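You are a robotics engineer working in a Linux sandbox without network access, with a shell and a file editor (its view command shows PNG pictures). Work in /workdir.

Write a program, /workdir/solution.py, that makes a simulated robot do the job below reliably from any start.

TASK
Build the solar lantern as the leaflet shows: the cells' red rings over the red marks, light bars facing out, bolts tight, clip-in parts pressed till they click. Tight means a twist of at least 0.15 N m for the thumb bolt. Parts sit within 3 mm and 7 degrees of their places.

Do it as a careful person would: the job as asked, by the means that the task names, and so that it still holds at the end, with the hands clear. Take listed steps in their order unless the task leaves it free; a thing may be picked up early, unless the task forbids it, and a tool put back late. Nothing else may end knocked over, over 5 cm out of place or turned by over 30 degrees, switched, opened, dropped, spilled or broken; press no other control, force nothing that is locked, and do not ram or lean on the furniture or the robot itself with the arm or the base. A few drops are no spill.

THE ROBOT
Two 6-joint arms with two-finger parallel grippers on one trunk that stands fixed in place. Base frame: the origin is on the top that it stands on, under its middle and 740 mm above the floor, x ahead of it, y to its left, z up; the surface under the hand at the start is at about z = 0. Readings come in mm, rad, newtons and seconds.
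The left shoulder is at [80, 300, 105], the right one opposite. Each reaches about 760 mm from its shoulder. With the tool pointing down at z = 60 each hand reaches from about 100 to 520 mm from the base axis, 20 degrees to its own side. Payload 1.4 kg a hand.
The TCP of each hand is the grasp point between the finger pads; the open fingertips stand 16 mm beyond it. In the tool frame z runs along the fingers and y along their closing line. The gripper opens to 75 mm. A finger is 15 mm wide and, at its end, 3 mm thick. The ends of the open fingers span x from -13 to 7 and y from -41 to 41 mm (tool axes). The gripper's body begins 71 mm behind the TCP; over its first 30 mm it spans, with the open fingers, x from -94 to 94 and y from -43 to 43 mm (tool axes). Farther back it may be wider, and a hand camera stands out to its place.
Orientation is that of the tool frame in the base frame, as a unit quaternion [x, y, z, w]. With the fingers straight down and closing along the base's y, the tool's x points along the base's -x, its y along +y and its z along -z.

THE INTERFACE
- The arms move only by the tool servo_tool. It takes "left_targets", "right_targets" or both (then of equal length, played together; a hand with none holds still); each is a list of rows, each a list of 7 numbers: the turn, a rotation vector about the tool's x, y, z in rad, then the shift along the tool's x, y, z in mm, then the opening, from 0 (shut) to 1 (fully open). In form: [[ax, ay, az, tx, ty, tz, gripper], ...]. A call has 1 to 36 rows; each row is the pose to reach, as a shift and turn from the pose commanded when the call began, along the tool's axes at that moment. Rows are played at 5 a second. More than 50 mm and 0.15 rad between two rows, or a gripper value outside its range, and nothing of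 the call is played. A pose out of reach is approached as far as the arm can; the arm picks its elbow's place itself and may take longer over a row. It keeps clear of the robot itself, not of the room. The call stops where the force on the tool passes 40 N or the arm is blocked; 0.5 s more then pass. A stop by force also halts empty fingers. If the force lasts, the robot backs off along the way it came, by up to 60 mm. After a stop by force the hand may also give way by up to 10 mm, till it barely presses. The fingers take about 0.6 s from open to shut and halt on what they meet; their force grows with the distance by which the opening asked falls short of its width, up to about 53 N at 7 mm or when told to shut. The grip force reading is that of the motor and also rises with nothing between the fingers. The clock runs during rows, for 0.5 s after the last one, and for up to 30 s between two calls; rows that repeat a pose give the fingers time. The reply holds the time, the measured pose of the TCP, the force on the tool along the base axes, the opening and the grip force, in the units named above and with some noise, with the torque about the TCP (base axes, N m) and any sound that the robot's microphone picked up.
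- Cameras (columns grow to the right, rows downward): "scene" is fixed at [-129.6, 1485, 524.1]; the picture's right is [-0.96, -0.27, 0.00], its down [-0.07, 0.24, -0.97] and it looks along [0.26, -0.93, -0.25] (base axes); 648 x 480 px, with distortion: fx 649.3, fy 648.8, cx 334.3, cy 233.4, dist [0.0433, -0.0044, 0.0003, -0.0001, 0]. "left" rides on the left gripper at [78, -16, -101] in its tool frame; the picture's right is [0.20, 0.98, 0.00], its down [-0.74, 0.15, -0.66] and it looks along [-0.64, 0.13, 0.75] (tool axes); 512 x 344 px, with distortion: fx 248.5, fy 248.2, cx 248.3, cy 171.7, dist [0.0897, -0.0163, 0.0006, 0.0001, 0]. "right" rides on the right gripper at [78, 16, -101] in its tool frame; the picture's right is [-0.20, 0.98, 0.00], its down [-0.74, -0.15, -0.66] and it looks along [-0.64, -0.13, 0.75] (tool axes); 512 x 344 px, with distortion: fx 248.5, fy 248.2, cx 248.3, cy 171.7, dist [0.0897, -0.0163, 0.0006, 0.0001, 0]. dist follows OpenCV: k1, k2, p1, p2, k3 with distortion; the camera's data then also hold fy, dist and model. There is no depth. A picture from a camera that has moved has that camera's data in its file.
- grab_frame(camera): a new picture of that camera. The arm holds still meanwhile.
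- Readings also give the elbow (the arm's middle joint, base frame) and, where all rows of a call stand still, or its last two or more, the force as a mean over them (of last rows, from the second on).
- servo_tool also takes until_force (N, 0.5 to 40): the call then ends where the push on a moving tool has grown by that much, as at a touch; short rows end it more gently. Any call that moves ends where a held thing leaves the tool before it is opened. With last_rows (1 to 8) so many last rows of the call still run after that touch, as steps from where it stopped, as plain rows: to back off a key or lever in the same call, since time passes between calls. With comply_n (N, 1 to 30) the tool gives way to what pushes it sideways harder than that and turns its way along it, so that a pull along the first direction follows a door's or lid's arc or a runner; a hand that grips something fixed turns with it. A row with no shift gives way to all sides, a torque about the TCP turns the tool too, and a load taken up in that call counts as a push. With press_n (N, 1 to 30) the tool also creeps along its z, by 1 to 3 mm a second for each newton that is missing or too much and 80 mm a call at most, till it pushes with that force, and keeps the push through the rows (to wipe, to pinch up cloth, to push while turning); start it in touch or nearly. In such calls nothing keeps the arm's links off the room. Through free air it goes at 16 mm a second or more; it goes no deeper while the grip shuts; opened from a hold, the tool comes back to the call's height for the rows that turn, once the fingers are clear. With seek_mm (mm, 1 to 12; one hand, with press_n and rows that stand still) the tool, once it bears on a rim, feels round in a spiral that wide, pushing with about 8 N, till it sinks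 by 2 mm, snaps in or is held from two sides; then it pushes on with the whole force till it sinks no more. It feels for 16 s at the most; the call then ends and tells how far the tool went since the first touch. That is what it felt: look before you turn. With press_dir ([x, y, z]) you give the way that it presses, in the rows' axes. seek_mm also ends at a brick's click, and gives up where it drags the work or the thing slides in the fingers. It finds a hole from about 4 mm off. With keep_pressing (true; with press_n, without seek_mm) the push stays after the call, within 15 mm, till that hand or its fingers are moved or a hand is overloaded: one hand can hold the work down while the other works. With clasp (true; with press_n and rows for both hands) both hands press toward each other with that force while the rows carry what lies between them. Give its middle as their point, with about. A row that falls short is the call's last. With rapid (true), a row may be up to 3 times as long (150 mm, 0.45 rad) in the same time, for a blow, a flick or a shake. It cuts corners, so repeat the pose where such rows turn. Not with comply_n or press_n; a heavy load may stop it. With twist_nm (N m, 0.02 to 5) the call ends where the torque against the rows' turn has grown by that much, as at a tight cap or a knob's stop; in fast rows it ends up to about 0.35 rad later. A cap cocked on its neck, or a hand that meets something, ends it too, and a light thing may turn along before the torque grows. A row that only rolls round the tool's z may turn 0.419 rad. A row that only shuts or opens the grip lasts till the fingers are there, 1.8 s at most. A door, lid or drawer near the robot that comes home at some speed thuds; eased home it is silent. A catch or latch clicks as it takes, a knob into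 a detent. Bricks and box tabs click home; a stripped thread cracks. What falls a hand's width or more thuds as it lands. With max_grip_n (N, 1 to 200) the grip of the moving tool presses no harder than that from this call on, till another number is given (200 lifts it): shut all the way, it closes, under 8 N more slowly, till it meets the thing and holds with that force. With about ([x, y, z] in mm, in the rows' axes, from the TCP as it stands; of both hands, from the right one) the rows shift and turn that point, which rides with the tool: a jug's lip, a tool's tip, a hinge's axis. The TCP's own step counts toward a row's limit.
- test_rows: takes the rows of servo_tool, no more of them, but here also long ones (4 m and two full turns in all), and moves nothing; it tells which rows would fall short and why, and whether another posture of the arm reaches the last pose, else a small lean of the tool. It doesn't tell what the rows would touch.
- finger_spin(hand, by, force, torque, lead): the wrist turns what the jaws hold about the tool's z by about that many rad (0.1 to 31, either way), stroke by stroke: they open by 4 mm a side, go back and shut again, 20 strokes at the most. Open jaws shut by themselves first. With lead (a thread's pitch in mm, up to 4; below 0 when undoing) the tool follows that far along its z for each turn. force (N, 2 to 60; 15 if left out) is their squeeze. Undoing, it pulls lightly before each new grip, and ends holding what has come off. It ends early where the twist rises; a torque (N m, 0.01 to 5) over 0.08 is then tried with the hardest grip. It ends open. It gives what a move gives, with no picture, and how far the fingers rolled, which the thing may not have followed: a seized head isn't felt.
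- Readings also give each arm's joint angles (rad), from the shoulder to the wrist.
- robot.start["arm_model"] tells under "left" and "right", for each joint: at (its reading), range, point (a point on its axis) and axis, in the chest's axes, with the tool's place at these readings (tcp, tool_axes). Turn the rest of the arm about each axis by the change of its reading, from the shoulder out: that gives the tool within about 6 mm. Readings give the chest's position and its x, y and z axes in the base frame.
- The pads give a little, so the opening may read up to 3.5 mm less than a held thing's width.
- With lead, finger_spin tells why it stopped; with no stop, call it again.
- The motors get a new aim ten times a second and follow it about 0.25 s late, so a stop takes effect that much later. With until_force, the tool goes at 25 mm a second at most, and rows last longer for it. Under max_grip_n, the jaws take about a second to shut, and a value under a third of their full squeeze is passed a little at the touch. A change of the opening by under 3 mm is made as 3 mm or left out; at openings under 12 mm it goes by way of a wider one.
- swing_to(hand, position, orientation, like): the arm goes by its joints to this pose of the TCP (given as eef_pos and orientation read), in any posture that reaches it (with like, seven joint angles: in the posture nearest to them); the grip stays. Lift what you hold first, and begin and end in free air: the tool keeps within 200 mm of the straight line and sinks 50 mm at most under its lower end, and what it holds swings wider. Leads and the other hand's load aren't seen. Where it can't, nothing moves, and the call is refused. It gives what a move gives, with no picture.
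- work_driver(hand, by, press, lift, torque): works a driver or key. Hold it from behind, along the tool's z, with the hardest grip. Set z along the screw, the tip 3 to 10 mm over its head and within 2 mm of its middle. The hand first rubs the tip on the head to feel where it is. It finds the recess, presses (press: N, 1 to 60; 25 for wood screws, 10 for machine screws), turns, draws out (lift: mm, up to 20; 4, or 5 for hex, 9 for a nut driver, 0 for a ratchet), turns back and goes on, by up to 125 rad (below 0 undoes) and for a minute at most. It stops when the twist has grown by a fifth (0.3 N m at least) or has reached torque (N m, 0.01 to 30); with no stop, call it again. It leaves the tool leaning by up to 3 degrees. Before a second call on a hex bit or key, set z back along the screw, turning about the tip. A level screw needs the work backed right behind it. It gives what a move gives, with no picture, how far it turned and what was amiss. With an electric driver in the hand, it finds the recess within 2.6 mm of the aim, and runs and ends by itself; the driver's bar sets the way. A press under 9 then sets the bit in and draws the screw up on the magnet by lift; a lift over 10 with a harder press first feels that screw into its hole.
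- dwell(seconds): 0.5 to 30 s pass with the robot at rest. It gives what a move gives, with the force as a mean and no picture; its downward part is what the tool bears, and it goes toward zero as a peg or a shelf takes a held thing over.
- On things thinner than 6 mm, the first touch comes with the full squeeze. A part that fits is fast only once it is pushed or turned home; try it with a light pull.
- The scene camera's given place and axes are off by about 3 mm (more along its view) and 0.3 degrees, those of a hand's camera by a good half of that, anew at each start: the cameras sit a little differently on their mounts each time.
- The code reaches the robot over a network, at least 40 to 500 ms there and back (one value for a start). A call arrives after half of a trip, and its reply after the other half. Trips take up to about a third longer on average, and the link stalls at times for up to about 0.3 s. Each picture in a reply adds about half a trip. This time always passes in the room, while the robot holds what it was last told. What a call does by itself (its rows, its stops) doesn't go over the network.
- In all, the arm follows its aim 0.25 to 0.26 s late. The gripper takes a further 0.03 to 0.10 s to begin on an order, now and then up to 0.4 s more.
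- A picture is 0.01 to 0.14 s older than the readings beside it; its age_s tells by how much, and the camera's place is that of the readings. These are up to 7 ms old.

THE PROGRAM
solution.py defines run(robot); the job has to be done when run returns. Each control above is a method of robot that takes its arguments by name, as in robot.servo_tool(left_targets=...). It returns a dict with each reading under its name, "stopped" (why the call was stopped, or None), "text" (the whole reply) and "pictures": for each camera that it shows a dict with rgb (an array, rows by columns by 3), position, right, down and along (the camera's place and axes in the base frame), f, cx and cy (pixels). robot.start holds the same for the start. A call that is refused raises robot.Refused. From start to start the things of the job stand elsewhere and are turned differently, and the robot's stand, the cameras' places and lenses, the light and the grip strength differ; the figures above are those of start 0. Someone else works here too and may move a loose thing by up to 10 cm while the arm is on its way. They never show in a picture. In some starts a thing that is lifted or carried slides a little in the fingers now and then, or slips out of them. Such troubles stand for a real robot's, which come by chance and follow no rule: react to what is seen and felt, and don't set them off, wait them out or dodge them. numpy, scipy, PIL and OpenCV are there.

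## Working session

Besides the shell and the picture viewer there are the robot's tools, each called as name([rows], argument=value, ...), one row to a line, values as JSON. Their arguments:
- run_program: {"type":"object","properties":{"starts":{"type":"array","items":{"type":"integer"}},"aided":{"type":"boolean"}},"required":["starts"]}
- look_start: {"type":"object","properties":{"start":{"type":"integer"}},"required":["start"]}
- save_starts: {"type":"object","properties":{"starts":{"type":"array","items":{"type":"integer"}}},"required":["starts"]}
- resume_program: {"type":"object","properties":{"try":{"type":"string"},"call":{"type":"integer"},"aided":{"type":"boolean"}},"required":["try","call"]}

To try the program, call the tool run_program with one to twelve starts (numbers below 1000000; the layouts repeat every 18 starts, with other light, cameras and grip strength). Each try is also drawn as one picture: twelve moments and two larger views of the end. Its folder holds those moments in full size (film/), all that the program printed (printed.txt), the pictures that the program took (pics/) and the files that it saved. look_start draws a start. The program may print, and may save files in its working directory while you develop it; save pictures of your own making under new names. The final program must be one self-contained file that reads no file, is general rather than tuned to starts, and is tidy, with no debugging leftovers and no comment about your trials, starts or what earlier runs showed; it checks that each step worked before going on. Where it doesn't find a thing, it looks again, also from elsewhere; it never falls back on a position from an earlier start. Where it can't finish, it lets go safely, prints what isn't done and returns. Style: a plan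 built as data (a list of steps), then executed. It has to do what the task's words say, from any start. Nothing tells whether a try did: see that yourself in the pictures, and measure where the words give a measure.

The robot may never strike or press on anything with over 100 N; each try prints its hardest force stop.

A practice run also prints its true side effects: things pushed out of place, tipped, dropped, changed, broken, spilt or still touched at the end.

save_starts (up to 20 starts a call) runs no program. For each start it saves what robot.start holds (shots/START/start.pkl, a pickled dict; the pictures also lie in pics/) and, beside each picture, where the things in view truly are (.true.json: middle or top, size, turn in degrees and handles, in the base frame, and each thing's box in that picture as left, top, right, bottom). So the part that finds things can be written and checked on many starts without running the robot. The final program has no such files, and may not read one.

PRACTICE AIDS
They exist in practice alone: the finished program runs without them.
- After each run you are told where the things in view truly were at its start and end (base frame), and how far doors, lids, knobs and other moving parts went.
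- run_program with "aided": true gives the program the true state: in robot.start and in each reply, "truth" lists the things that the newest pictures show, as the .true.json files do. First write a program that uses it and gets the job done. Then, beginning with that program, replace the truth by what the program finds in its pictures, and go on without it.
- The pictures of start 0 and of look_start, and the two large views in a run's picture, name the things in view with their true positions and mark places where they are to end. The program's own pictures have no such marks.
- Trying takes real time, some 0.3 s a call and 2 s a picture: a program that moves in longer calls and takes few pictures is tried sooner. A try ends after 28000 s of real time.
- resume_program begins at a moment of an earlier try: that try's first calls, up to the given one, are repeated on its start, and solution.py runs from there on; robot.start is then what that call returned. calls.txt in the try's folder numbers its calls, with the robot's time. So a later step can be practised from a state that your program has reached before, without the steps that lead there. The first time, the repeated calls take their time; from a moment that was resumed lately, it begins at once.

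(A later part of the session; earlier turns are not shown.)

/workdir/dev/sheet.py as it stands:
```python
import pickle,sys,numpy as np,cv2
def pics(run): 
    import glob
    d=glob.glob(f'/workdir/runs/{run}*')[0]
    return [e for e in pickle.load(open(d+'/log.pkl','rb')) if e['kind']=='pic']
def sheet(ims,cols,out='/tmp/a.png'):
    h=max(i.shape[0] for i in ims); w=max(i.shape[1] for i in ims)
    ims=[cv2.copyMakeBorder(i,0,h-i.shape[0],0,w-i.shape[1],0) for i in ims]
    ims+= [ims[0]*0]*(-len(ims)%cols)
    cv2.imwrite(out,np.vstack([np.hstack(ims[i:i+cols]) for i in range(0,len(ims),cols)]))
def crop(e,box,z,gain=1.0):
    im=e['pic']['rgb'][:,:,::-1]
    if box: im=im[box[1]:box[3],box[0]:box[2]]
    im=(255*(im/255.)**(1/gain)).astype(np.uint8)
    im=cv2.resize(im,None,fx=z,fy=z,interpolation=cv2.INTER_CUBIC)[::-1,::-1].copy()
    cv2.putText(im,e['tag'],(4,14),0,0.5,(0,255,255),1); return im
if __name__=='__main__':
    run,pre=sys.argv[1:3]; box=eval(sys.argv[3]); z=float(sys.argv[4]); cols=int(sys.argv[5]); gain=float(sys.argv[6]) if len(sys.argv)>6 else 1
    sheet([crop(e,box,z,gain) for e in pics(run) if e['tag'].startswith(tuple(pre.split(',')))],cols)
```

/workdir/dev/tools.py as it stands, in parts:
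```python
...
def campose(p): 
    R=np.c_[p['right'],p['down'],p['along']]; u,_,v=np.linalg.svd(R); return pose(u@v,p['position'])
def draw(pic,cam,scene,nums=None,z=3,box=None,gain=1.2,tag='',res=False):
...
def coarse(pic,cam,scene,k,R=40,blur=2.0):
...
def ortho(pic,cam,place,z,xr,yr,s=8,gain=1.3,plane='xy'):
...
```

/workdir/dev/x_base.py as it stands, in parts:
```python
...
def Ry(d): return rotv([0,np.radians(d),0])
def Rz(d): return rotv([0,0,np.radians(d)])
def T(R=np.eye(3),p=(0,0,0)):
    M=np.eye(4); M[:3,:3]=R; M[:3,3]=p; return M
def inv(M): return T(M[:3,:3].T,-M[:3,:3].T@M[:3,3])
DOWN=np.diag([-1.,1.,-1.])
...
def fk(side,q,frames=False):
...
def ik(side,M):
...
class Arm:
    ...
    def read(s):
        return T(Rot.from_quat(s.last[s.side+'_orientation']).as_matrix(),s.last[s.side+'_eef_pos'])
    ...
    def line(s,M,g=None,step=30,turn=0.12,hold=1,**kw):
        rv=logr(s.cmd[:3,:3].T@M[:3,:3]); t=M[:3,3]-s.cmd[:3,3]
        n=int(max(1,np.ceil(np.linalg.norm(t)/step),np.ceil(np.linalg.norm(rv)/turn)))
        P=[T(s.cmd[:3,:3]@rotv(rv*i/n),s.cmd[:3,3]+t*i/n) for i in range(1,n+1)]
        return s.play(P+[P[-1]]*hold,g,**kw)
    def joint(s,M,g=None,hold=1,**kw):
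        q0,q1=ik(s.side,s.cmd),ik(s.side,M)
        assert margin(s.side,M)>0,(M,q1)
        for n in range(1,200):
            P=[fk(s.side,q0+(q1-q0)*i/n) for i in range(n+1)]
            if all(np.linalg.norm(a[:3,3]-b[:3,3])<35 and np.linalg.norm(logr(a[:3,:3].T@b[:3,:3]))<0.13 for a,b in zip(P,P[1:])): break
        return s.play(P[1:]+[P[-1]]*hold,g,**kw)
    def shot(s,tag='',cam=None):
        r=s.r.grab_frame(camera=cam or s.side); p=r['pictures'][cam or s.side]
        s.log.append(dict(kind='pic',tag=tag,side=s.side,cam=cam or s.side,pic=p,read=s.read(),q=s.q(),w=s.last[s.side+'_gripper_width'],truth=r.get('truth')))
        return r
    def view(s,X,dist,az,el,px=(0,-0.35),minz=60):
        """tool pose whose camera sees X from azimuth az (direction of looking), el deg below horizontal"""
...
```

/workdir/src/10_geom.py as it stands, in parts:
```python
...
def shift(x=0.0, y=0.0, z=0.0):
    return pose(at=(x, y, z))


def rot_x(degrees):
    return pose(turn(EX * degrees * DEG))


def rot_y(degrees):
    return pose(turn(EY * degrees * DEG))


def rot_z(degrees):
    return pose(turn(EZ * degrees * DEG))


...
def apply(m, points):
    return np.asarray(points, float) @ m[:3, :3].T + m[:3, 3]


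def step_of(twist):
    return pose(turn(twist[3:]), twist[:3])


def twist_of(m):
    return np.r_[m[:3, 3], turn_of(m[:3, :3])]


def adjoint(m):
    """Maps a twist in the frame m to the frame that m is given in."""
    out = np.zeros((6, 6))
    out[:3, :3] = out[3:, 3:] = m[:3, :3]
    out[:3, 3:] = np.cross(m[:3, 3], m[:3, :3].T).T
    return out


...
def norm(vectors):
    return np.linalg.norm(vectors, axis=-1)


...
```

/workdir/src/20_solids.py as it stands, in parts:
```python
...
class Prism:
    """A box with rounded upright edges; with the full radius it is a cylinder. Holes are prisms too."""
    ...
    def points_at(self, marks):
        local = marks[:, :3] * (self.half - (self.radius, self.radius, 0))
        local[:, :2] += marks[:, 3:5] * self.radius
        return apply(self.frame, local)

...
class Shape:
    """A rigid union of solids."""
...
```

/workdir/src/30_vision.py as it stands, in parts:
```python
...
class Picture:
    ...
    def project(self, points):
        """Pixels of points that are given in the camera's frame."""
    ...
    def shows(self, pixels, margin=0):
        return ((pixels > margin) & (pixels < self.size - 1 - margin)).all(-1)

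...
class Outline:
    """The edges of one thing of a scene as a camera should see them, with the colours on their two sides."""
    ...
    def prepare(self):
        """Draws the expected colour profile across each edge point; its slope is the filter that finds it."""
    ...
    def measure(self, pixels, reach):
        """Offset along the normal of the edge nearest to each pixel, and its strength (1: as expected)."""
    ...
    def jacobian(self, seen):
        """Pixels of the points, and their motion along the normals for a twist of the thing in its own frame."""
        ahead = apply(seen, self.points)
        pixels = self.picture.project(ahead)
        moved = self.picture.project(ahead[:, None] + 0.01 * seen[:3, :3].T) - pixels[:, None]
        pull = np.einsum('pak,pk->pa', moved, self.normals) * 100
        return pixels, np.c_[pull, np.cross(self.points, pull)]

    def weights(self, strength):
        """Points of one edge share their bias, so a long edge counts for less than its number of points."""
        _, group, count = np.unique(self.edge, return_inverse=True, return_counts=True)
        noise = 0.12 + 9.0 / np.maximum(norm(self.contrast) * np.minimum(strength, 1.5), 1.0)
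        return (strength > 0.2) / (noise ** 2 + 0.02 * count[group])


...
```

View /tmp/a.png

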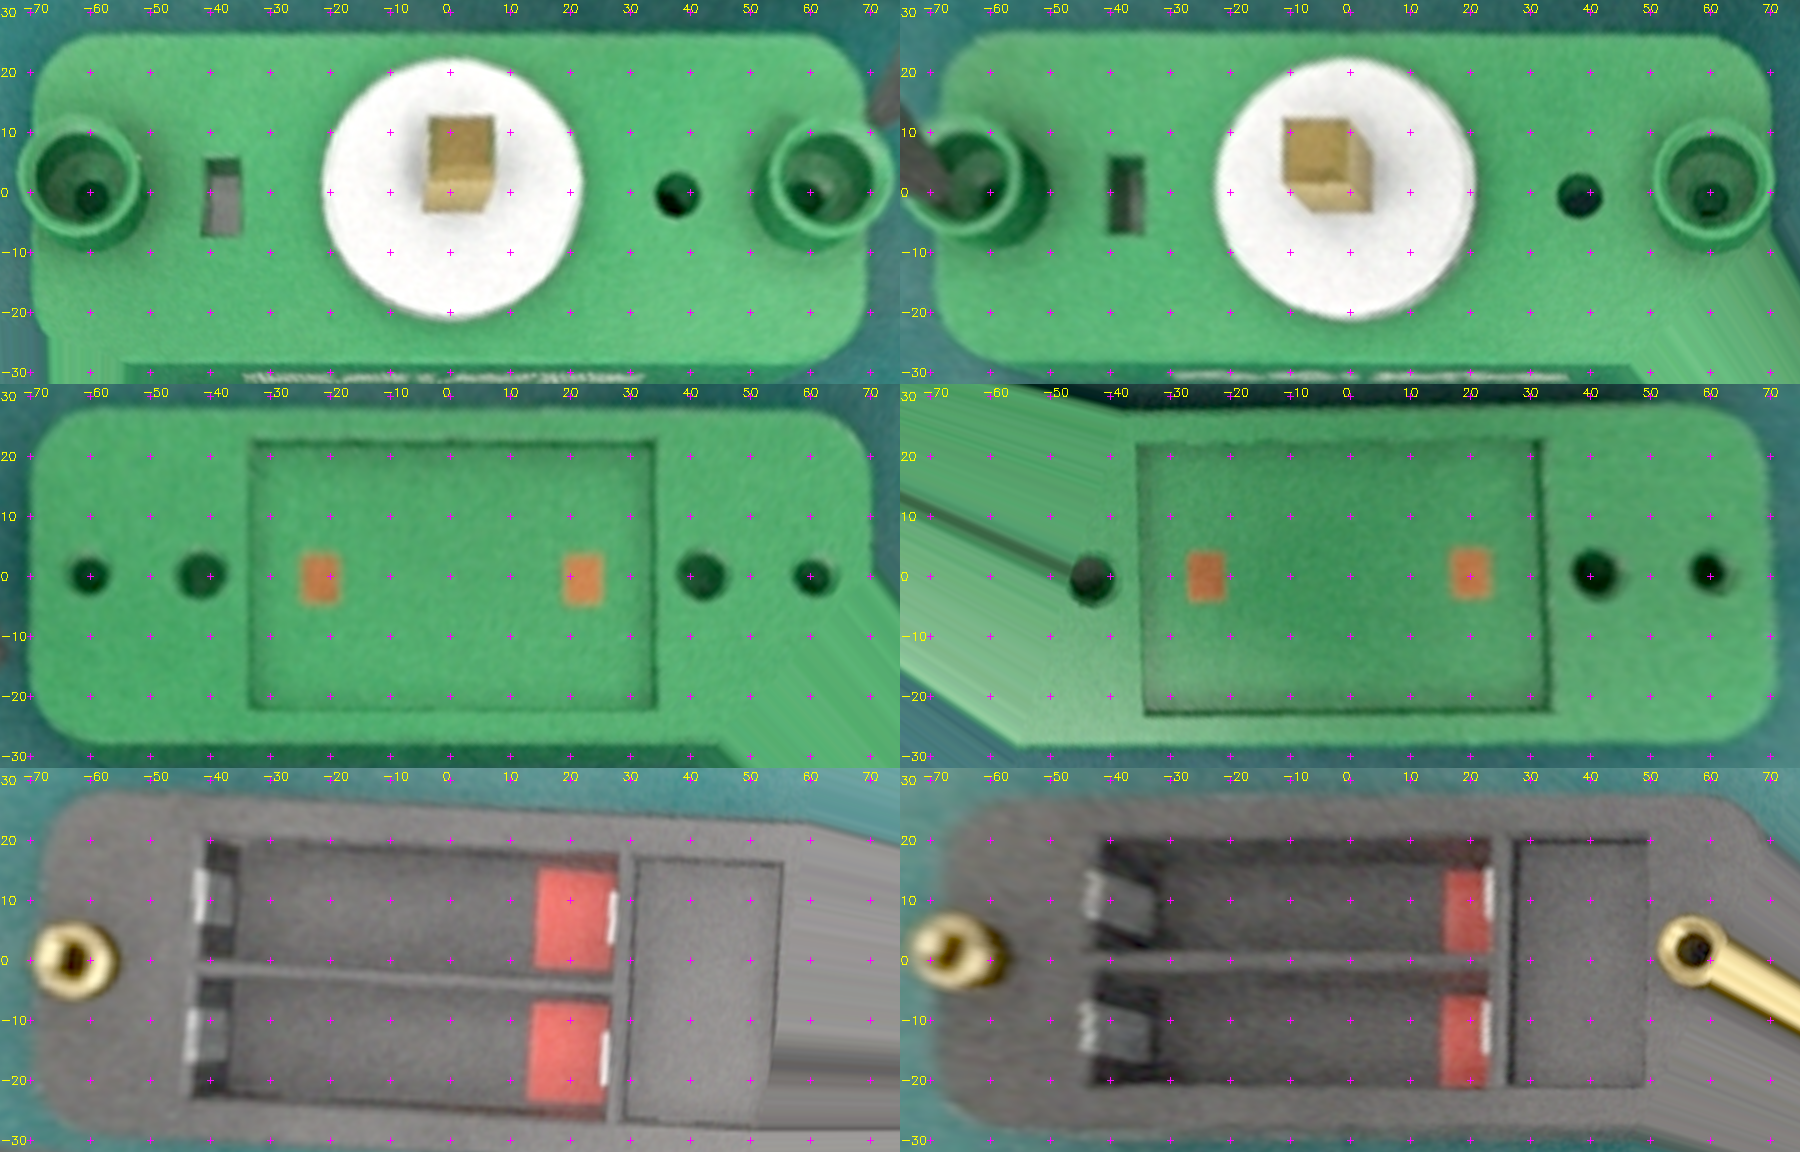

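```bash
cd /workdir; cat >> dev/tools.py <<'E'
import scipy.linalg
LO=np.array([-2.583,-1.536,0.035,-1.536,0.035,-2.059]); HI=np.array([3.019,2.059,3.054,1.536,3.107,2.059])
def xfk(side,q):
    s={'left':-1.,'right':1.}[side]; d=np.degrees(q)
    F1=shift(60,-300*s,105)@rot_z(s*d[0]); F2=F1@shift(20)@rot_y(d[1]); F3=F2@shift(0,0,264)@rot_y(d[2]-90)
    F4=F3@shift(245,0,60)@rot_y(d[3]); F5=F4@shift(74)@rot_z(-s*(d[4]-90)); F6=F5@rot_x(s*d[5])
    F=[F1,F2,F3,F4,F5,F6]; ax=[s*EZ,EY,EY,EY,-s*EZ,s*EX]
    S=np.array([adjoint(f)@np.r_[0,0,0,a] for f,a in zip(F,ax)]).T
    return F6@shift(166.3,0,-44)@rot_y(90),S,F
def bundle(views,build,par,free,objs,osig,camprior,reaches=(4,3,2,2),extra=None,verbose=True):
    """views: dicts pic, cam, (cam0); objs: list of [shape name, pose]; osig: prior sigma (6) per object; camprior sigma 6"""
    free=list(free); nP,nO,nV=len(free),len(objs),len(views)
    obj0=[o[1].copy() for o in objs]; par0=dict(par)
    for v in views: v.setdefault('cam0',v['cam'].copy())
    for reach in reaches:
        S=build(par); dS=[build({**par,k:par[k]+0.01}) for k in free]
        obs=[]
        for vi,v in enumerate(views):
            scene=[(S[n],p) for n,p in objs]+(extra(v) if extra else [])
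            for k in range(nO):
                c=apply(inv(v['cam'])@objs[k][1],S[objs[k][0]].middle)
                if c[2]<30 or norm(c)>v.get('far',330) or not v['pic'].shows(v['pic'].project(c),-70) or objs[k][0] in v.get('skip',()): continue
                o=Outline(v['pic'],v['cam'],scene,k)
                if len(o)<8: continue
                o.prepare()
                if len(o)<8: continue
                off,st=o.measure(o.pixels,reach)
                D=np.zeros((len(o),3,nP)); pc=o.edge//100
                for j in range(nP):
                    for q in np.unique(pc):
                        a,b=S[objs[k][0]].pieces[q],dS[j][objs[k][0]].pieces[q]
                        if np.array_equal(a.frame,b.frame) and np.array_equal(a.half,b.half) and a.radius==b.radius: continue
                        D[pc==q,:,j]=(b.points_at(o.marks[pc==q])-o.points[pc==q])*100
                obs.append((vi,k,o,o.pixels+off[:,None]*o.normals,o.weights(st),D,o.points.copy()))
        p0=np.array([par[k] for k in free]); dp=np.zeros(nP)
        for it in range(6):
            n=nP+6*nO+6*nV; H=np.zeros((n,n)); b=np.zeros(n); stat={}
            H[:nP,:nP]=np.eye(nP)/9; b[:nP]=(np.array([par0[k] for k in free])-p0-dp)/9
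            for k in range(nO):
                i=slice(nP+6*k,nP+6*k+6); W=np.diag(1/np.array(osig[k])**2); H[i,i]+=W; b[i]+=W@twist_of(inv(objs[k][1])@obj0[k])
            for vi,v in enumerate(views):
                i=slice(nP+6*nO+6*vi,nP+6*nO+6*vi+6); W=v.get('W',np.diag(1/np.array(camprior)**2)); H[i,i]+=W; b[i]+=W@twist_of(inv(v['cam'])@v['cam0']); v['H']=np.zeros((6,6))
            for vi,k,o,tgt,w,D,X in obs:
                v=views[vi]; o.points=X+D@dp; seen=inv(v['cam'])@objs[k][1]; px,J=o.jacobian(seen)
                r=((tgt-px)*o.normals).sum(1); s=max(0.5,reach/(it+2)); ww=w/(1+(r/s)**2)**2
                Jc=-J@adjoint(inv(seen)); JJ=np.c_[np.einsum('pa,paj->pj',J[:,:3],D),J,Jc]
                i=np.r_[np.arange(nP),nP+6*k+np.arange(6),nP+6*nO+6*vi+np.arange(6)]
                H[np.ix_(i,i)]+=(JJ.T*ww)@JJ; b[i]+=JJ.T@(ww*r); v['H']+=(Jc.T*ww)@Jc
                stat.setdefault(objs[k][0],[]).append(np.where(w>0,r,9))
            x=np.linalg.solve(H,b); dp+=x[:nP]
            for k in range(nO): objs[k][1]=objs[k][1]@step_of(x[nP+6*k:nP+6*k+6])
            for vi,v in enumerate(views): v['cam']=v['cam']@step_of(x[nP+6*nO+6*vi:][:6])
        for j,k in enumerate(free): par[k]=p0[j]+dp[j]
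    sd=np.sqrt(np.diag(np.linalg.inv(H)))
    if verbose:
        print({k:(round(float(np.median(np.abs(np.concatenate(r)))),2),round(float((np.abs(np.concatenate(r))<0.6).mean()),2)) for k,r in stat.items()})
        print(', '.join(f'{k}={par[k]:.2f}~{sd[j]:.2f}' for j,k in enumerate(free)))
    return obs
E
cat > dev/m1.py <<'E'
PAR=dict(dH=24,dr=12,dd=43,dz=27,pg=10,so=20,si=15,sz=32,sb=24,sx=60,sh=6,px=-38,pl=6,pw=13,hx=38,hd=7.5,pz=39,
 rr=12,rl=68,rw=45,rd=1.5,rhx=42,rhd=7.5,rbx=60,rbd=6,rpx=22,rpl=6,rpw=8,rH=16,
 fH=14,fr=12,cx=-9,cl=67,cy=10.5,cw=19,cz=5,bx=38,bl=23,bw=41,bz=12,bo=11,bi=5.5,bt=20,bux=60,mx=17,ml=12,mw=16,tw=8,tz=14)
def build(p):
    p=type('P',(),p); S={}
    S['deck']=Shape(Prism('green',140,56,0,p.dH,p.dr,holes=[Prism('grey',p.pl,p.pw,p.dH-7,30,x=p.px,light=.4),rod('dark',p.hd,-1,30,x=p.hx)]+[rod('green',p.sh,-1,30,x=s*p.sx,light=.25) for s in(-1,1)]),
      rod('white',p.dd,p.dH,p.dz),Prism('brass',p.pg,p.pg,p.dz,p.pz),*[rod('green',p.so,p.dH,p.sz,x=s*p.sx,holes=[rod('green',p.si,10,40,x=s*p.sx,light=.6)]) for s in(-1,1)])
    S['roof']=Shape(Prism('green',140,56,0,p.rH,p.rr,holes=[Prism('green',p.rl,p.rw,p.rH-p.rd,20,light=.85)]+[rod('green',d,-1,20,x=s*x,light=.25) for s in(-1,1) for x,d in((p.rhx,p.rhd),(p.rbx,p.rbd))]),
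      *[Prism('copper',p.rpl,p.rpw,13,p.rH-p.rd+.1,x=s*p.rpx) for s in(-1,1)])
    S['foot']=Shape(Prism('black',140,56,0,p.fH,p.fr,holes=[Prism('black',p.cl,p.cw,p.cz,20,x=p.cx,y=s*p.cy,light=.75) for s in(-1,1)]+[Prism('black',p.bl,p.bw,p.bz,20,x=p.bx,light=.85)]),
      *[rod('brass',p.bo,p.fH,p.bt,x=s*p.bux,holes=[rod('dark',p.bi,10,25,x=s*p.bux)]) for s in(-1,1)],
      *[Prism('red',p.ml,p.mw,1,p.cz+.2,x=p.mx,y=s*p.cy) for s in(-1,1)],
      *[Prism('steel',1,p.tw,p.cz,p.tz,x=p.cx+e*(p.cl/2-.3),y=s*p.cy) for s in(-1,1) for e in(-1,1)])
    return S
E
cat > /tmp/t3.py <<'E'
exec(open('/workdir/dev/tools.py').read()); exec(open('/workdir/dev/m1.py').read())
C=pickle.load(open('/tmp/c004.pkl','rb')); E={e['tag']:e for e in pics('004')}
views=[dict(pic=Picture(E[t]['pic']),cam=C[t],e=E[t],skip=['foot']) for t in C if not t.startswith('foot')]
objs=[['deck',shift(415,238)@rot_z(-84)],['roof',shift(501,213)@rot_z(-92)]]
par=dict(PAR); sg=[.3,.3,.01,1e-4,1e-4,.005]
free=[k for k in list(PAR)[:29] if k not in('sb','rH','pz')]
bundle(views,build,par,free,objs,[sg,sg],[10,10,10,.1,.1,.1],(5,4,3,2,2))
for v in views:
    e=v['e']; Tt=v['cam']@inv(campose(e['pic']))@e['read']; M,S,F=xfk('left',e['q'])
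    dq=np.linalg.solve(S,adjoint(M)@twist_of(inv(M)@Tt)); d=twist_of(inv(e['read'])@Tt)
    print(e['tag'].ljust(14),e['q'],'dq',dq/DEG,'tool',d[:3],d[3:]/DEG)
pickle.dump((par,[(v['e']['tag'],v['cam'],v['H']) for v in views],objs),open('/tmp/b1.pkl','wb'))
E
python3 /tmp/t3.py
```

```text
{'deck': (0.22, 0.77), 'roof': (0.13, 0.83)}
dH=20.68~0.08, dr=12.77~0.13, dd=42.28~0.04, dz=24.95~0.08, pg=9.74~0.04, so=19.38~0.04, si=14.43~0.07, sz=28.81~0.09, sx=60.15~0.03, sh=5.80~0.10, px=-37.99~0.05, pl=5.81~0.10, pw=13.44~0.12, hx=38.02~0.06, hd=7.36~0.07, rr=11.95~0.12, rl=67.39~0.09, rw=45.06~0.10, rd=1.63~0.05, rhx=41.61~0.04, rhd=7.68~0.06, rbx=60.16~0.06, rbd=6.00~0.09, rpx=22.03~0.02, rpl=6.53~0.04, rpw=8.55~0.05
deck_-110_65   [ 0.28  0.28  1.63  1.23  1.52 -1.84] dq [ 0.79 -3.49  3.35 -3.92 -0.82 -0.32] tool [-6.54  4.32 -4.51] [-3.97  0.23  1.3 ]
deck_-60_65    [ 0.27  0.39  1.48  1.24  1.52 -0.99] dq [ 0.63 -3.46  3.86 -4.36 -0.88 -0.47] tool [-6.77 -1.66 -2.47] [-2.74 -2.9   1.34]
deck_-10_70    [ 0.2   0.59  1.19  1.38  1.56 -0.19] dq [ 0.23 -3.9   5.31 -5.31 -1.11 -0.93] tool [-2.3  -3.7  -0.74] [ 0.28 -4.04  1.21]
deck_50_65     [0.1  0.46 1.39 1.26 1.61 0.76] dq [ 0.08 -3.6   4.15 -4.25 -1.06 -1.14] tool [ 2.1  -2.05 -3.36] [ 3.23 -2.01  1.13]
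deck_-30_45    [ 0.15  0.07  1.9   0.79  1.43 -0.54] dq [ 0.08 -3.64  2.97 -3.23 -0.43 -0.76] tool [-4.36 -0.62 -7.17] [-1.54 -3.69  1.44]
roof_-110_65   [ 0.27  0.66  1.08  1.4   1.5  -1.84] dq [-0.05 -4.29  6.23 -5.76 -1.32 -0.72] tool [-3.7   3.16 -3.84] [-4.04 -0.25  1.05]
roof_-60_65    [ 0.27  0.84  0.76  1.49  1.52 -0.99] dq [ 0.36 -6.35 10.74 -8.09 -0.86 -0.83] tool [-5.04 -2.25 -1.63] [-2.76 -2.73  1.36]
roof_-10_70    [-0.06  0.76  0.93  1.4   1.23  0.56] dq [-0.19 -5.49  8.53 -6.98 -0.76 -1.56] tool [ 1.71  0.52 -3.5 ] [ 2.62 -2.87  2.64]
roof_50_65     [0.1  0.76 0.94 1.36 1.58 0.93] dq [-0.39 -5.18  8.06 -6.56 -1.18 -1.39] tool [ 0.21  0.62 -3.8 ] [ 3.63 -1.32  0.96]
roof_-30_45    [ 0.18  0.41  1.51  0.84  1.44 -0.52] dq [-0.04 -3.48  3.99 -4.18 -0.61 -1.12] tool [-4.    0.07 -6.57] [-1.27 -3.45  1.51]
```

```bash
cd /workdir; cat >> dev/tools.py <<'E'
from scipy.optimize import least_squares
def simple_cam(e,th):
    M=xfk(e['side'],e['q']+th[:6])[0]
    return shift(*th[6:9])@M@inv(e['read'])@campose(e['pic'])
def fit_simple(views,th=None):
    def f(th):
        r=[th[:6]/.05,th[6:]/4]
        for v in views:
            W=np.linalg.inv(np.linalg.inv(v['H']+np.eye(6)*1e-6)+np.diag([1,1,1,.005,.005,.005])**2)
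            r.append(np.linalg.cholesky(W).T@twist_of(inv(v['cam'])@simple_cam(v['e'],th)))
        return np.concatenate(r)
    th=least_squares(f,np.zeros(9) if th is None else th,loss='soft_l1').x
    print('dq',th[:6]/DEG,'t',th[6:]); return th
E
cat > /tmp/t4.py <<'E'
exec(open('/workdir/dev/tools.py').read()); exec(open('/workdir/dev/m1.py').read())
par,V,objs=pickle.load(open('/tmp/b1.pkl','rb')); E={e['tag']:e for e in pics('004')}
views=[dict(pic=Picture(E[t]['pic']),cam=c,H=H,e=E[t]) for t,c,H in V]
th=fit_simple(views)
objs.append(['foot',shift(282,14)@rot_z(174)]); S=build(par)
fv=[]
for t in E:
    if t.startswith('foot'):
        pic=Picture(E[t]['pic']); c=simple_cam(E[t],th); c,s=coarse(pic,c,[(S['foot'],objs[2][1])],0,12); print(s)
        fv.append(dict(pic=pic,cam=c,e=E[t]))
sg=[.3,.3,.01,1e-4,1e-4,.005]
bundle(fv,build,par,[k for k in list(PAR)[29:] if k not in('bt',)],objs,[sg]*3,[3,3,3,.02,.02,.02],(6,5,4,3,2,2))
views+=fv; th=fit_simple(views)
for v in views:
    d=twist_of(inv(simple_cam(v['e'],th))@v['cam']); print(v['e']['tag'].ljust(14),d[:3],d[3:]/DEG)
S=build(par); ims=[draw(v['pic'],v['cam'],[(S['foot'],objs[2][1])],[0],630,gain=1.7) for v in fv[:2]+fv[3:4]]
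ims+=[ortho(Picture(E[t]['pic']),simple_cam(E[t],th),shift(207,176)@rot_z(-122),14,(-135,95),(-50,135),2.7,0.8) for t in('tray_-110_65','tray_-10_70','tray_50_65')]
sheet(ims,3); pickle.dump((par,th,objs,[(v['e']['tag'],v['cam'],v['H']) for v in views]),open('/tmp/b2.pkl','wb'))
E
python3 /tmp/t4.py
```

```text
dq [-0.73  0.16 -0.82 -3.1  -1.06 -1.74] t [-16.87  -3.11   1.04]
0.47286278
0.44667912
0.29813695
0.5761927
0.37025943
{'foot': (0.25, 0.69)}
fH=15.56~0.12, fr=12.38~0.19, cx=-10.25~0.05, cl=67.63~0.08, cy=11.11~0.03, cw=19.25~0.12, cz=5.58~0.12, bx=38.02~0.07, bl=23.81~0.14, bw=41.92~0.22, bz=11.34~0.26, bo=10.94~0.05, bi=6.19~0.08, bux=60.27~0.06, mx=14.25~0.06, ml=13.43~0.09, mw=16.31~0.09, tw=8.11~0.07, tz=15.41~0.10
dq [-0.25 -0.02 -0.38 -3.29 -0.88 -1.39] t [-15.67  -0.13   0.61]
deck_-110_65   [ 0.64  2.65 -0.34] [0.04 0.25 0.17]
deck_-60_65    [-0.48  1.8   0.56] [-0.21  0.11  0.02]
deck_-10_70    [-0.53  1.08  0.5 ] [-0.18 -0.2  -0.19]
deck_50_65     [-0.92  1.59 -1.82] [ 0.19 -0.14 -0.07]
deck_-30_45    [ 0.13  0.89 -1.16] [-0.05  0.45 -0.01]
roof_-110_65   [-0.64 -1.9  -1.48] [-0.46  0.44 -0.28]
roof_-60_65    [-0.41  0.27  0.38] [-0.02 -0.06 -0.02]
roof_-10_70    [-0.34 -0.54 -0.88] [-0.19 -0.26  0.16]
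roof_50_65     [0.71 2.68 0.37] [ 0.31  0.02 -0.21]
roof_-30_45    [ 1.51  1.18 -0.79] [0.1  0.16 0.01]
foot_-110_65   [ 0.66 -0.92  1.79] [ 1.1  -0.2  -0.05]
foot_-60_65    [-1.72 -0.59  2.04] [0.69 0.06 0.66]
foot_-10_70    [-0.84 -3.43  2.05] [-0.59  0.34  0.52]
foot_50_65     [ 0.87 -1.42  0.53] [0.08 0.09 0.29]
foot_-30_45    [ 0.31 -1.66 -0.06] [0.3  0.34 0.9 ]
```

View /tmp/a.png

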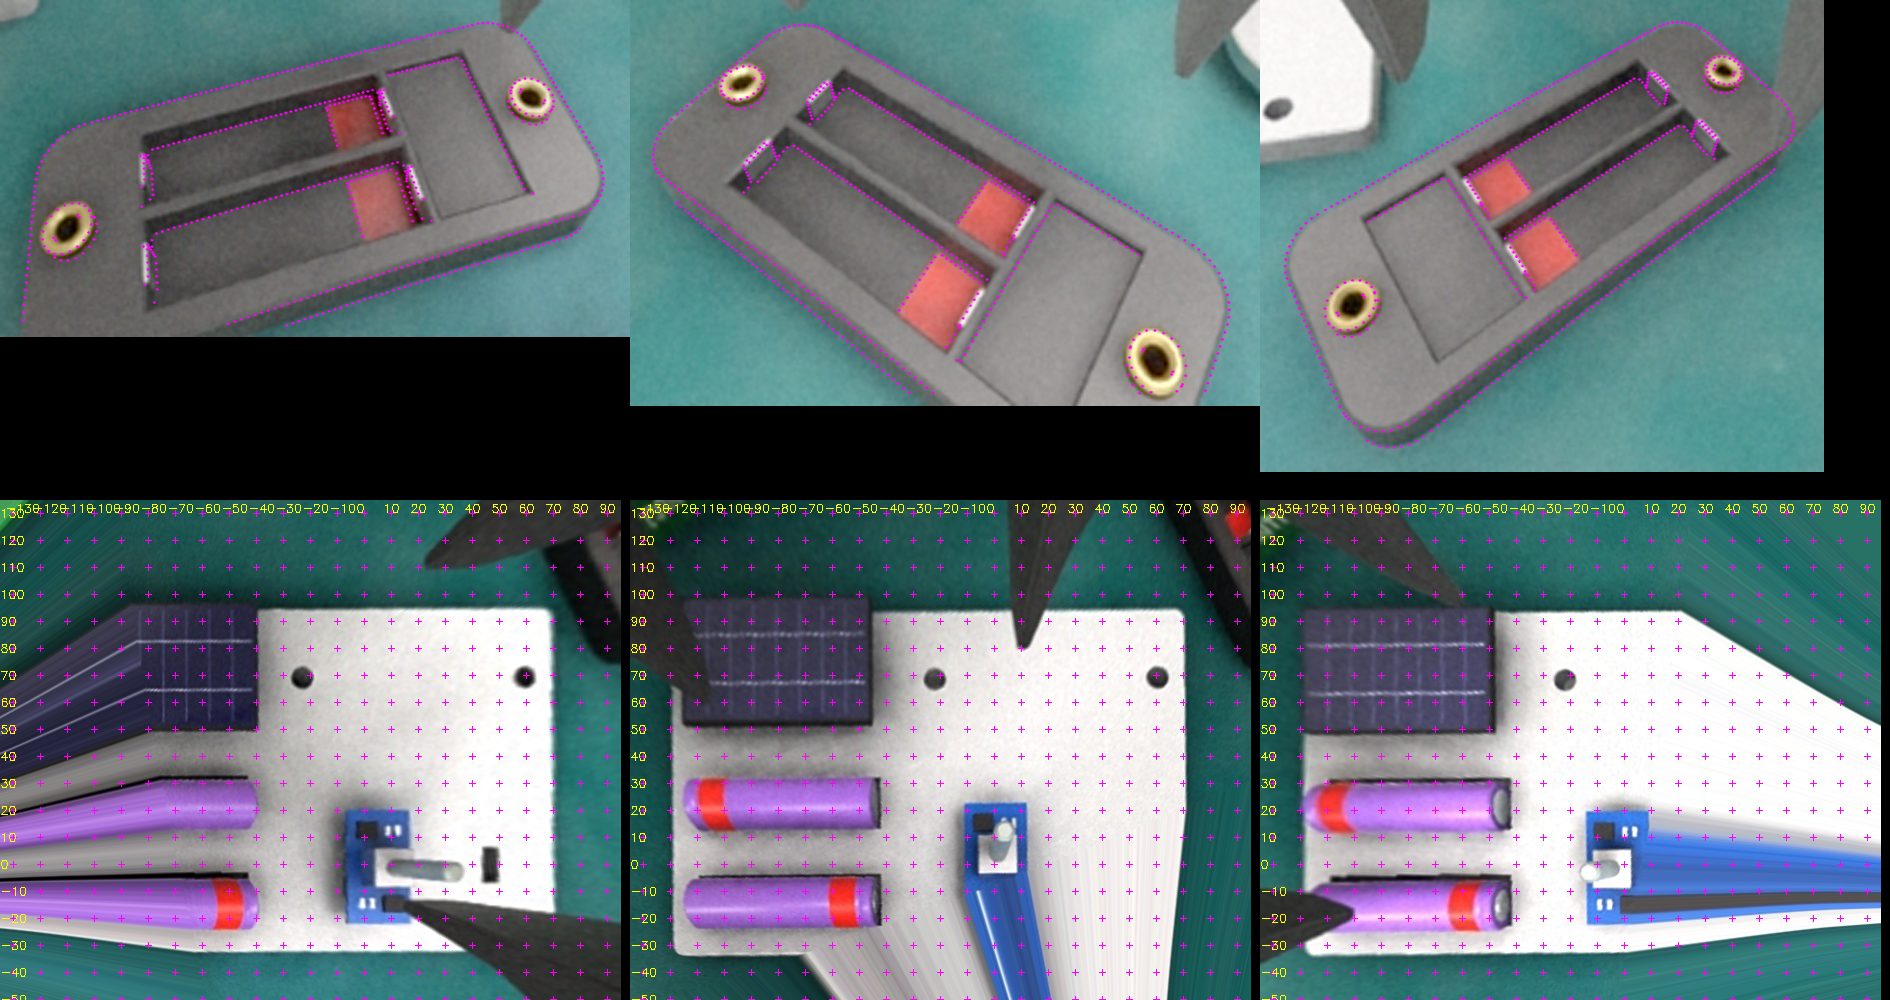

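```bash
cd /workdir; cat dev/x_base.py > solution.py; cat >> solution.py <<'E'
def run(robot):
    log=[]; rng=np.random.default_rng(0)
    L=Arm(robot,'left',log); R=Arm(robot,'right',log)
    PARK=np.array([-0.6,-0.2,1.4,1.2,1.57,0])
    def views(A,name,X,dist,mz,lst,px=(0,-0.25)):
        for az,el in lst:
            for dd in (0,30,60):
                M=A.view(X,dist+dd,az,el,px=px,minz=mz)
                if M is not None: break
            if M is None: continue
            A.joint(M,say=False); A.shot(f'{name}_{az}_{el}')
    try:
        L.line(T(Ry(-20)@DOWN,[370,300,220]),say=False)
        L.joint(fk('left',PARK),say=False)
        R.line(T(Ry(-20)@DOWN,[370,-300,220]),say=False)
        R.joint(T(Rz(60)@DOWN,[250,-100,150]),say=False)
        views(R,'foot',[282,14,10],210,95,[(140,60),(100,70),(55,60),(10,70),(-40,60),(55,40),(90,45),(20,45)])
        views(R,'handle',[420,-45,10],180,80,[(110,65),(60,65),(10,60),(40,40)])
        views(R,'bars',[367,-164,20],200,115,[(100,60),(20,60),(-50,60)])
        views(R,'globe',[196,-213,45],170,100,[(130,60),(70,70),(30,50),(-30,60),(50,35)])
        R.joint(T(Rz(40)@DOWN,[200,-100,150]),say=False)
        views(R,'knob',[149,37,8],140,50,[(150,60),(110,70),(75,50),(20,60)])
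        R.joint(T(Rz(40)@DOWN,[200,-100,150]),say=False)
        R.joint(fk('right',PARK),say=False)
        L.joint(T(DOWN,[330,250,150]),say=False)
        views(L,'tray',[250,190,15],260,95,[(-120,60),(-60,65),(0,65),(60,60),(-30,45)])
        views(L,'panel',[308,204,25],170,70,[(-120,60),(-50,65),(50,60),(-30,35)])
        views(L,'core',[410,117,20],135,52,[(-110,60),(-70,65),(-29,50),(20,60),(60,60),(-50,35)],px=(0,-0.15))
        views(L,'deck',[440,230,15],230,80,[(-110,60),(-50,45),(0,35),(60,50),(100,60)])
        M=L.view([415,238,15],210,-20,60,px=(0,-.25),minz=70); q0=ik('left',M)
        for j in range(6):
            for sg in (1,-1):
                q=q0.copy(); q[j]+=sg*0.06; L.joint(fk('left',q),say=False); L.joint(M,say=False); L.shot(f'hyst_{j}_{sg}')
        for g in (0.75,0.5,0.25,0.1,0):
            L.line(M,g,hold=3,say=False); L.shot(f'grip_{g}')
        L.joint(T(Rz(-60)@Ry(-20)@DOWN,[280,70,170]),0.3,say=False)
        for az,el,d in [(100,10,230),(60,15,230)]:
            M=R.view([280,70,200],d,az,el,px=(0,-.3),minz=150)
            if M is None: print('none',az); continue
            R.joint(M,say=False)
            for roll in (0,60,-60,-105):
                L.joint(T(Rz(-60)@Ry(-20)@DOWN@Rz(roll),[280,70,170]),say=False); R.shot(f'hand_{az}_{roll}'); log[-1]['other']=L.read(); log[-1]['otherq']=L.q()
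    finally:
        pickle.dump(log,open('log.pkl','wb'))
E
```

```text
(no output)
```

run_program(starts=[0])

```text
start 0: the program ran to its end; ended at 237 s after 159 calls; force stops 0; side effects: none; picture: runs/006_start0/film.png
truly, at the start (base frame, mm): lantern foot middle [282.0, 14.0, 10.0], turned 174.0 degrees; dimmer board middle [207.0, 176.0, 37.0], turned -122.0 degrees; lantern deck middle [415.0, 238.0, 20.0], turned -84.0 degrees; lamp core middle [410.0, 117.0, 19.0], turned -119.0 degrees; light bar middle [373.0, -101.0, 29.0], turned -95.0 degrees; light bar middle [369.0, -143.0, 29.0], turned -95.0 degrees; light bar middle [365.0, -185.0, 29.0], turned -95.0 degrees; light bar middle [361.0, -227.0, 29.0], turned -95.0 degrees; mirror disc middle [206.0, -87.0, 9.0], turned -91.0 degrees; lantern pillar middle [452.0, -160.0, 54.0], turned -83.0 degrees; lantern pillar middle [459.0, -208.0, 54.0], turned -83.0 degrees; lantern roof middle [501.0, 213.0, 8.0], turned -92.0 degrees; lantern cell middle [235.0, 248.0, 16.0], turned -122.0 degrees; lantern cell middle [265.0, 229.0, 16.0], turned 58.0 degrees; port stopper middle [264.0, -134.0, 6.0], turned 24.0 degrees; thumb bolt middle [466.0, -258.0, 74.0], turned -82.0 degrees
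truly, at the end (base frame, mm): lantern foot middle [282.0, 14.0, 10.0], turned 174.0 degrees; dimmer board middle [207.0, 176.0, 37.0], turned -122.0 degrees; lantern deck middle [415.0, 238.0, 20.0], turned -84.0 degrees; lamp core middle [410.0, 117.0, 19.0], turned -119.0 degrees; light bar middle [373.0, -101.0, 29.0], turned -95.0 degrees; light bar middle [369.0, -143.0, 29.0], turned -95.0 degrees; light bar middle [365.0, -185.0, 29.0], turned -95.0 degrees; light bar middle [361.0, -227.0, 29.0], turned -95.0 degrees; lantern globe middle [196.0, -213.0, 37.0], turned -172.0 degrees; mirror disc middle [206.0, -87.0, 9.0], turned -91.0 degrees; lantern pillar middle [452.0, -160.0, 54.0], turned -83.0 degrees; lantern pillar middle [459.0, -208.0, 54.0], turned -83.0 degrees; lantern roof middle [501.0, 213.0, 8.0], turned -92.0 degrees; lantern cell middle [235.0, 248.0, 16.0], turned -122.0 degrees; lantern cell middle [265.0, 229.0, 16.0], turned 58.0 degrees; port stopper middle [264.0, -134.0, 6.0], turned 24.0 degrees
```

```bash
cd /workdir; python3 - <<'E'
import sys; sys.path.insert(0,'dev')
from sheet import *
P=pics('006')
print([e['tag'] for e in P])
sheet([crop(e,(140,0,380,220),1.6,1.5) for e in P if e['tag'].startswith('hand_')][:5]+[crop(e,(170,20,350,185),2.13,1.2) for e in P if e['tag'].startswith(('globe'))]+[crop(e,(215,75,305,158),4.26,1.4) for e in P if e['tag'].startswith('knob')],5,'/tmp/a.png')
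E
```

```text
['foot_140_60', 'foot_100_70', 'foot_55_60', 'foot_10_70', 'foot_-40_60', 'foot_55_40', 'foot_90_45', 'foot_20_45', 'handle_110_65', 'handle_60_65', 'handle_10_60', 'handle_40_40', 'bars_100_60', 'bars_20_60', 'bars_-50_60', 'globe_130_60', 'globe_70_70', 'globe_30_50', 'globe_-30_60', 'globe_50_35', 'knob_150_60', 'knob_110_70', 'knob_75_50', 'knob_20_60', 'tray_-120_60', 'tray_-60_65', 'tray_0_65', 'tray_60_60', 'tray_-30_45', 'panel_-120_60', 'panel_-50_65', 'panel_50_60', 'panel_-30_35', 'core_-110_60', 'core_-70_65', 'core_-29_50', 'core_20_60', 'core_60_60', 'deck_-110_60', 'deck_-50_45', 'deck_0_35', 'deck_60_50', 'deck_100_60', 'hyst_0_1', 'hyst_0_-1', 'hyst_1_1', 'hyst_1_-1', 'hyst_2_1', 'hyst_2_-1', 'hyst_3_1', 'hyst_3_-1', 'hyst_4_1', 'hyst_4_-1', 'hyst_5_1', 'hyst_5_-1', 'grip_0.75', 'grip_0.5', 'grip_0.25', 'grip_0.1', 'grip_0', 'hand_100_0', 'hand_100_60', 'hand_100_-60', 'hand_100_-105', 'hand_60_0', 'hand_60_60', 'hand_60_-60', 'hand_60_-105']
```

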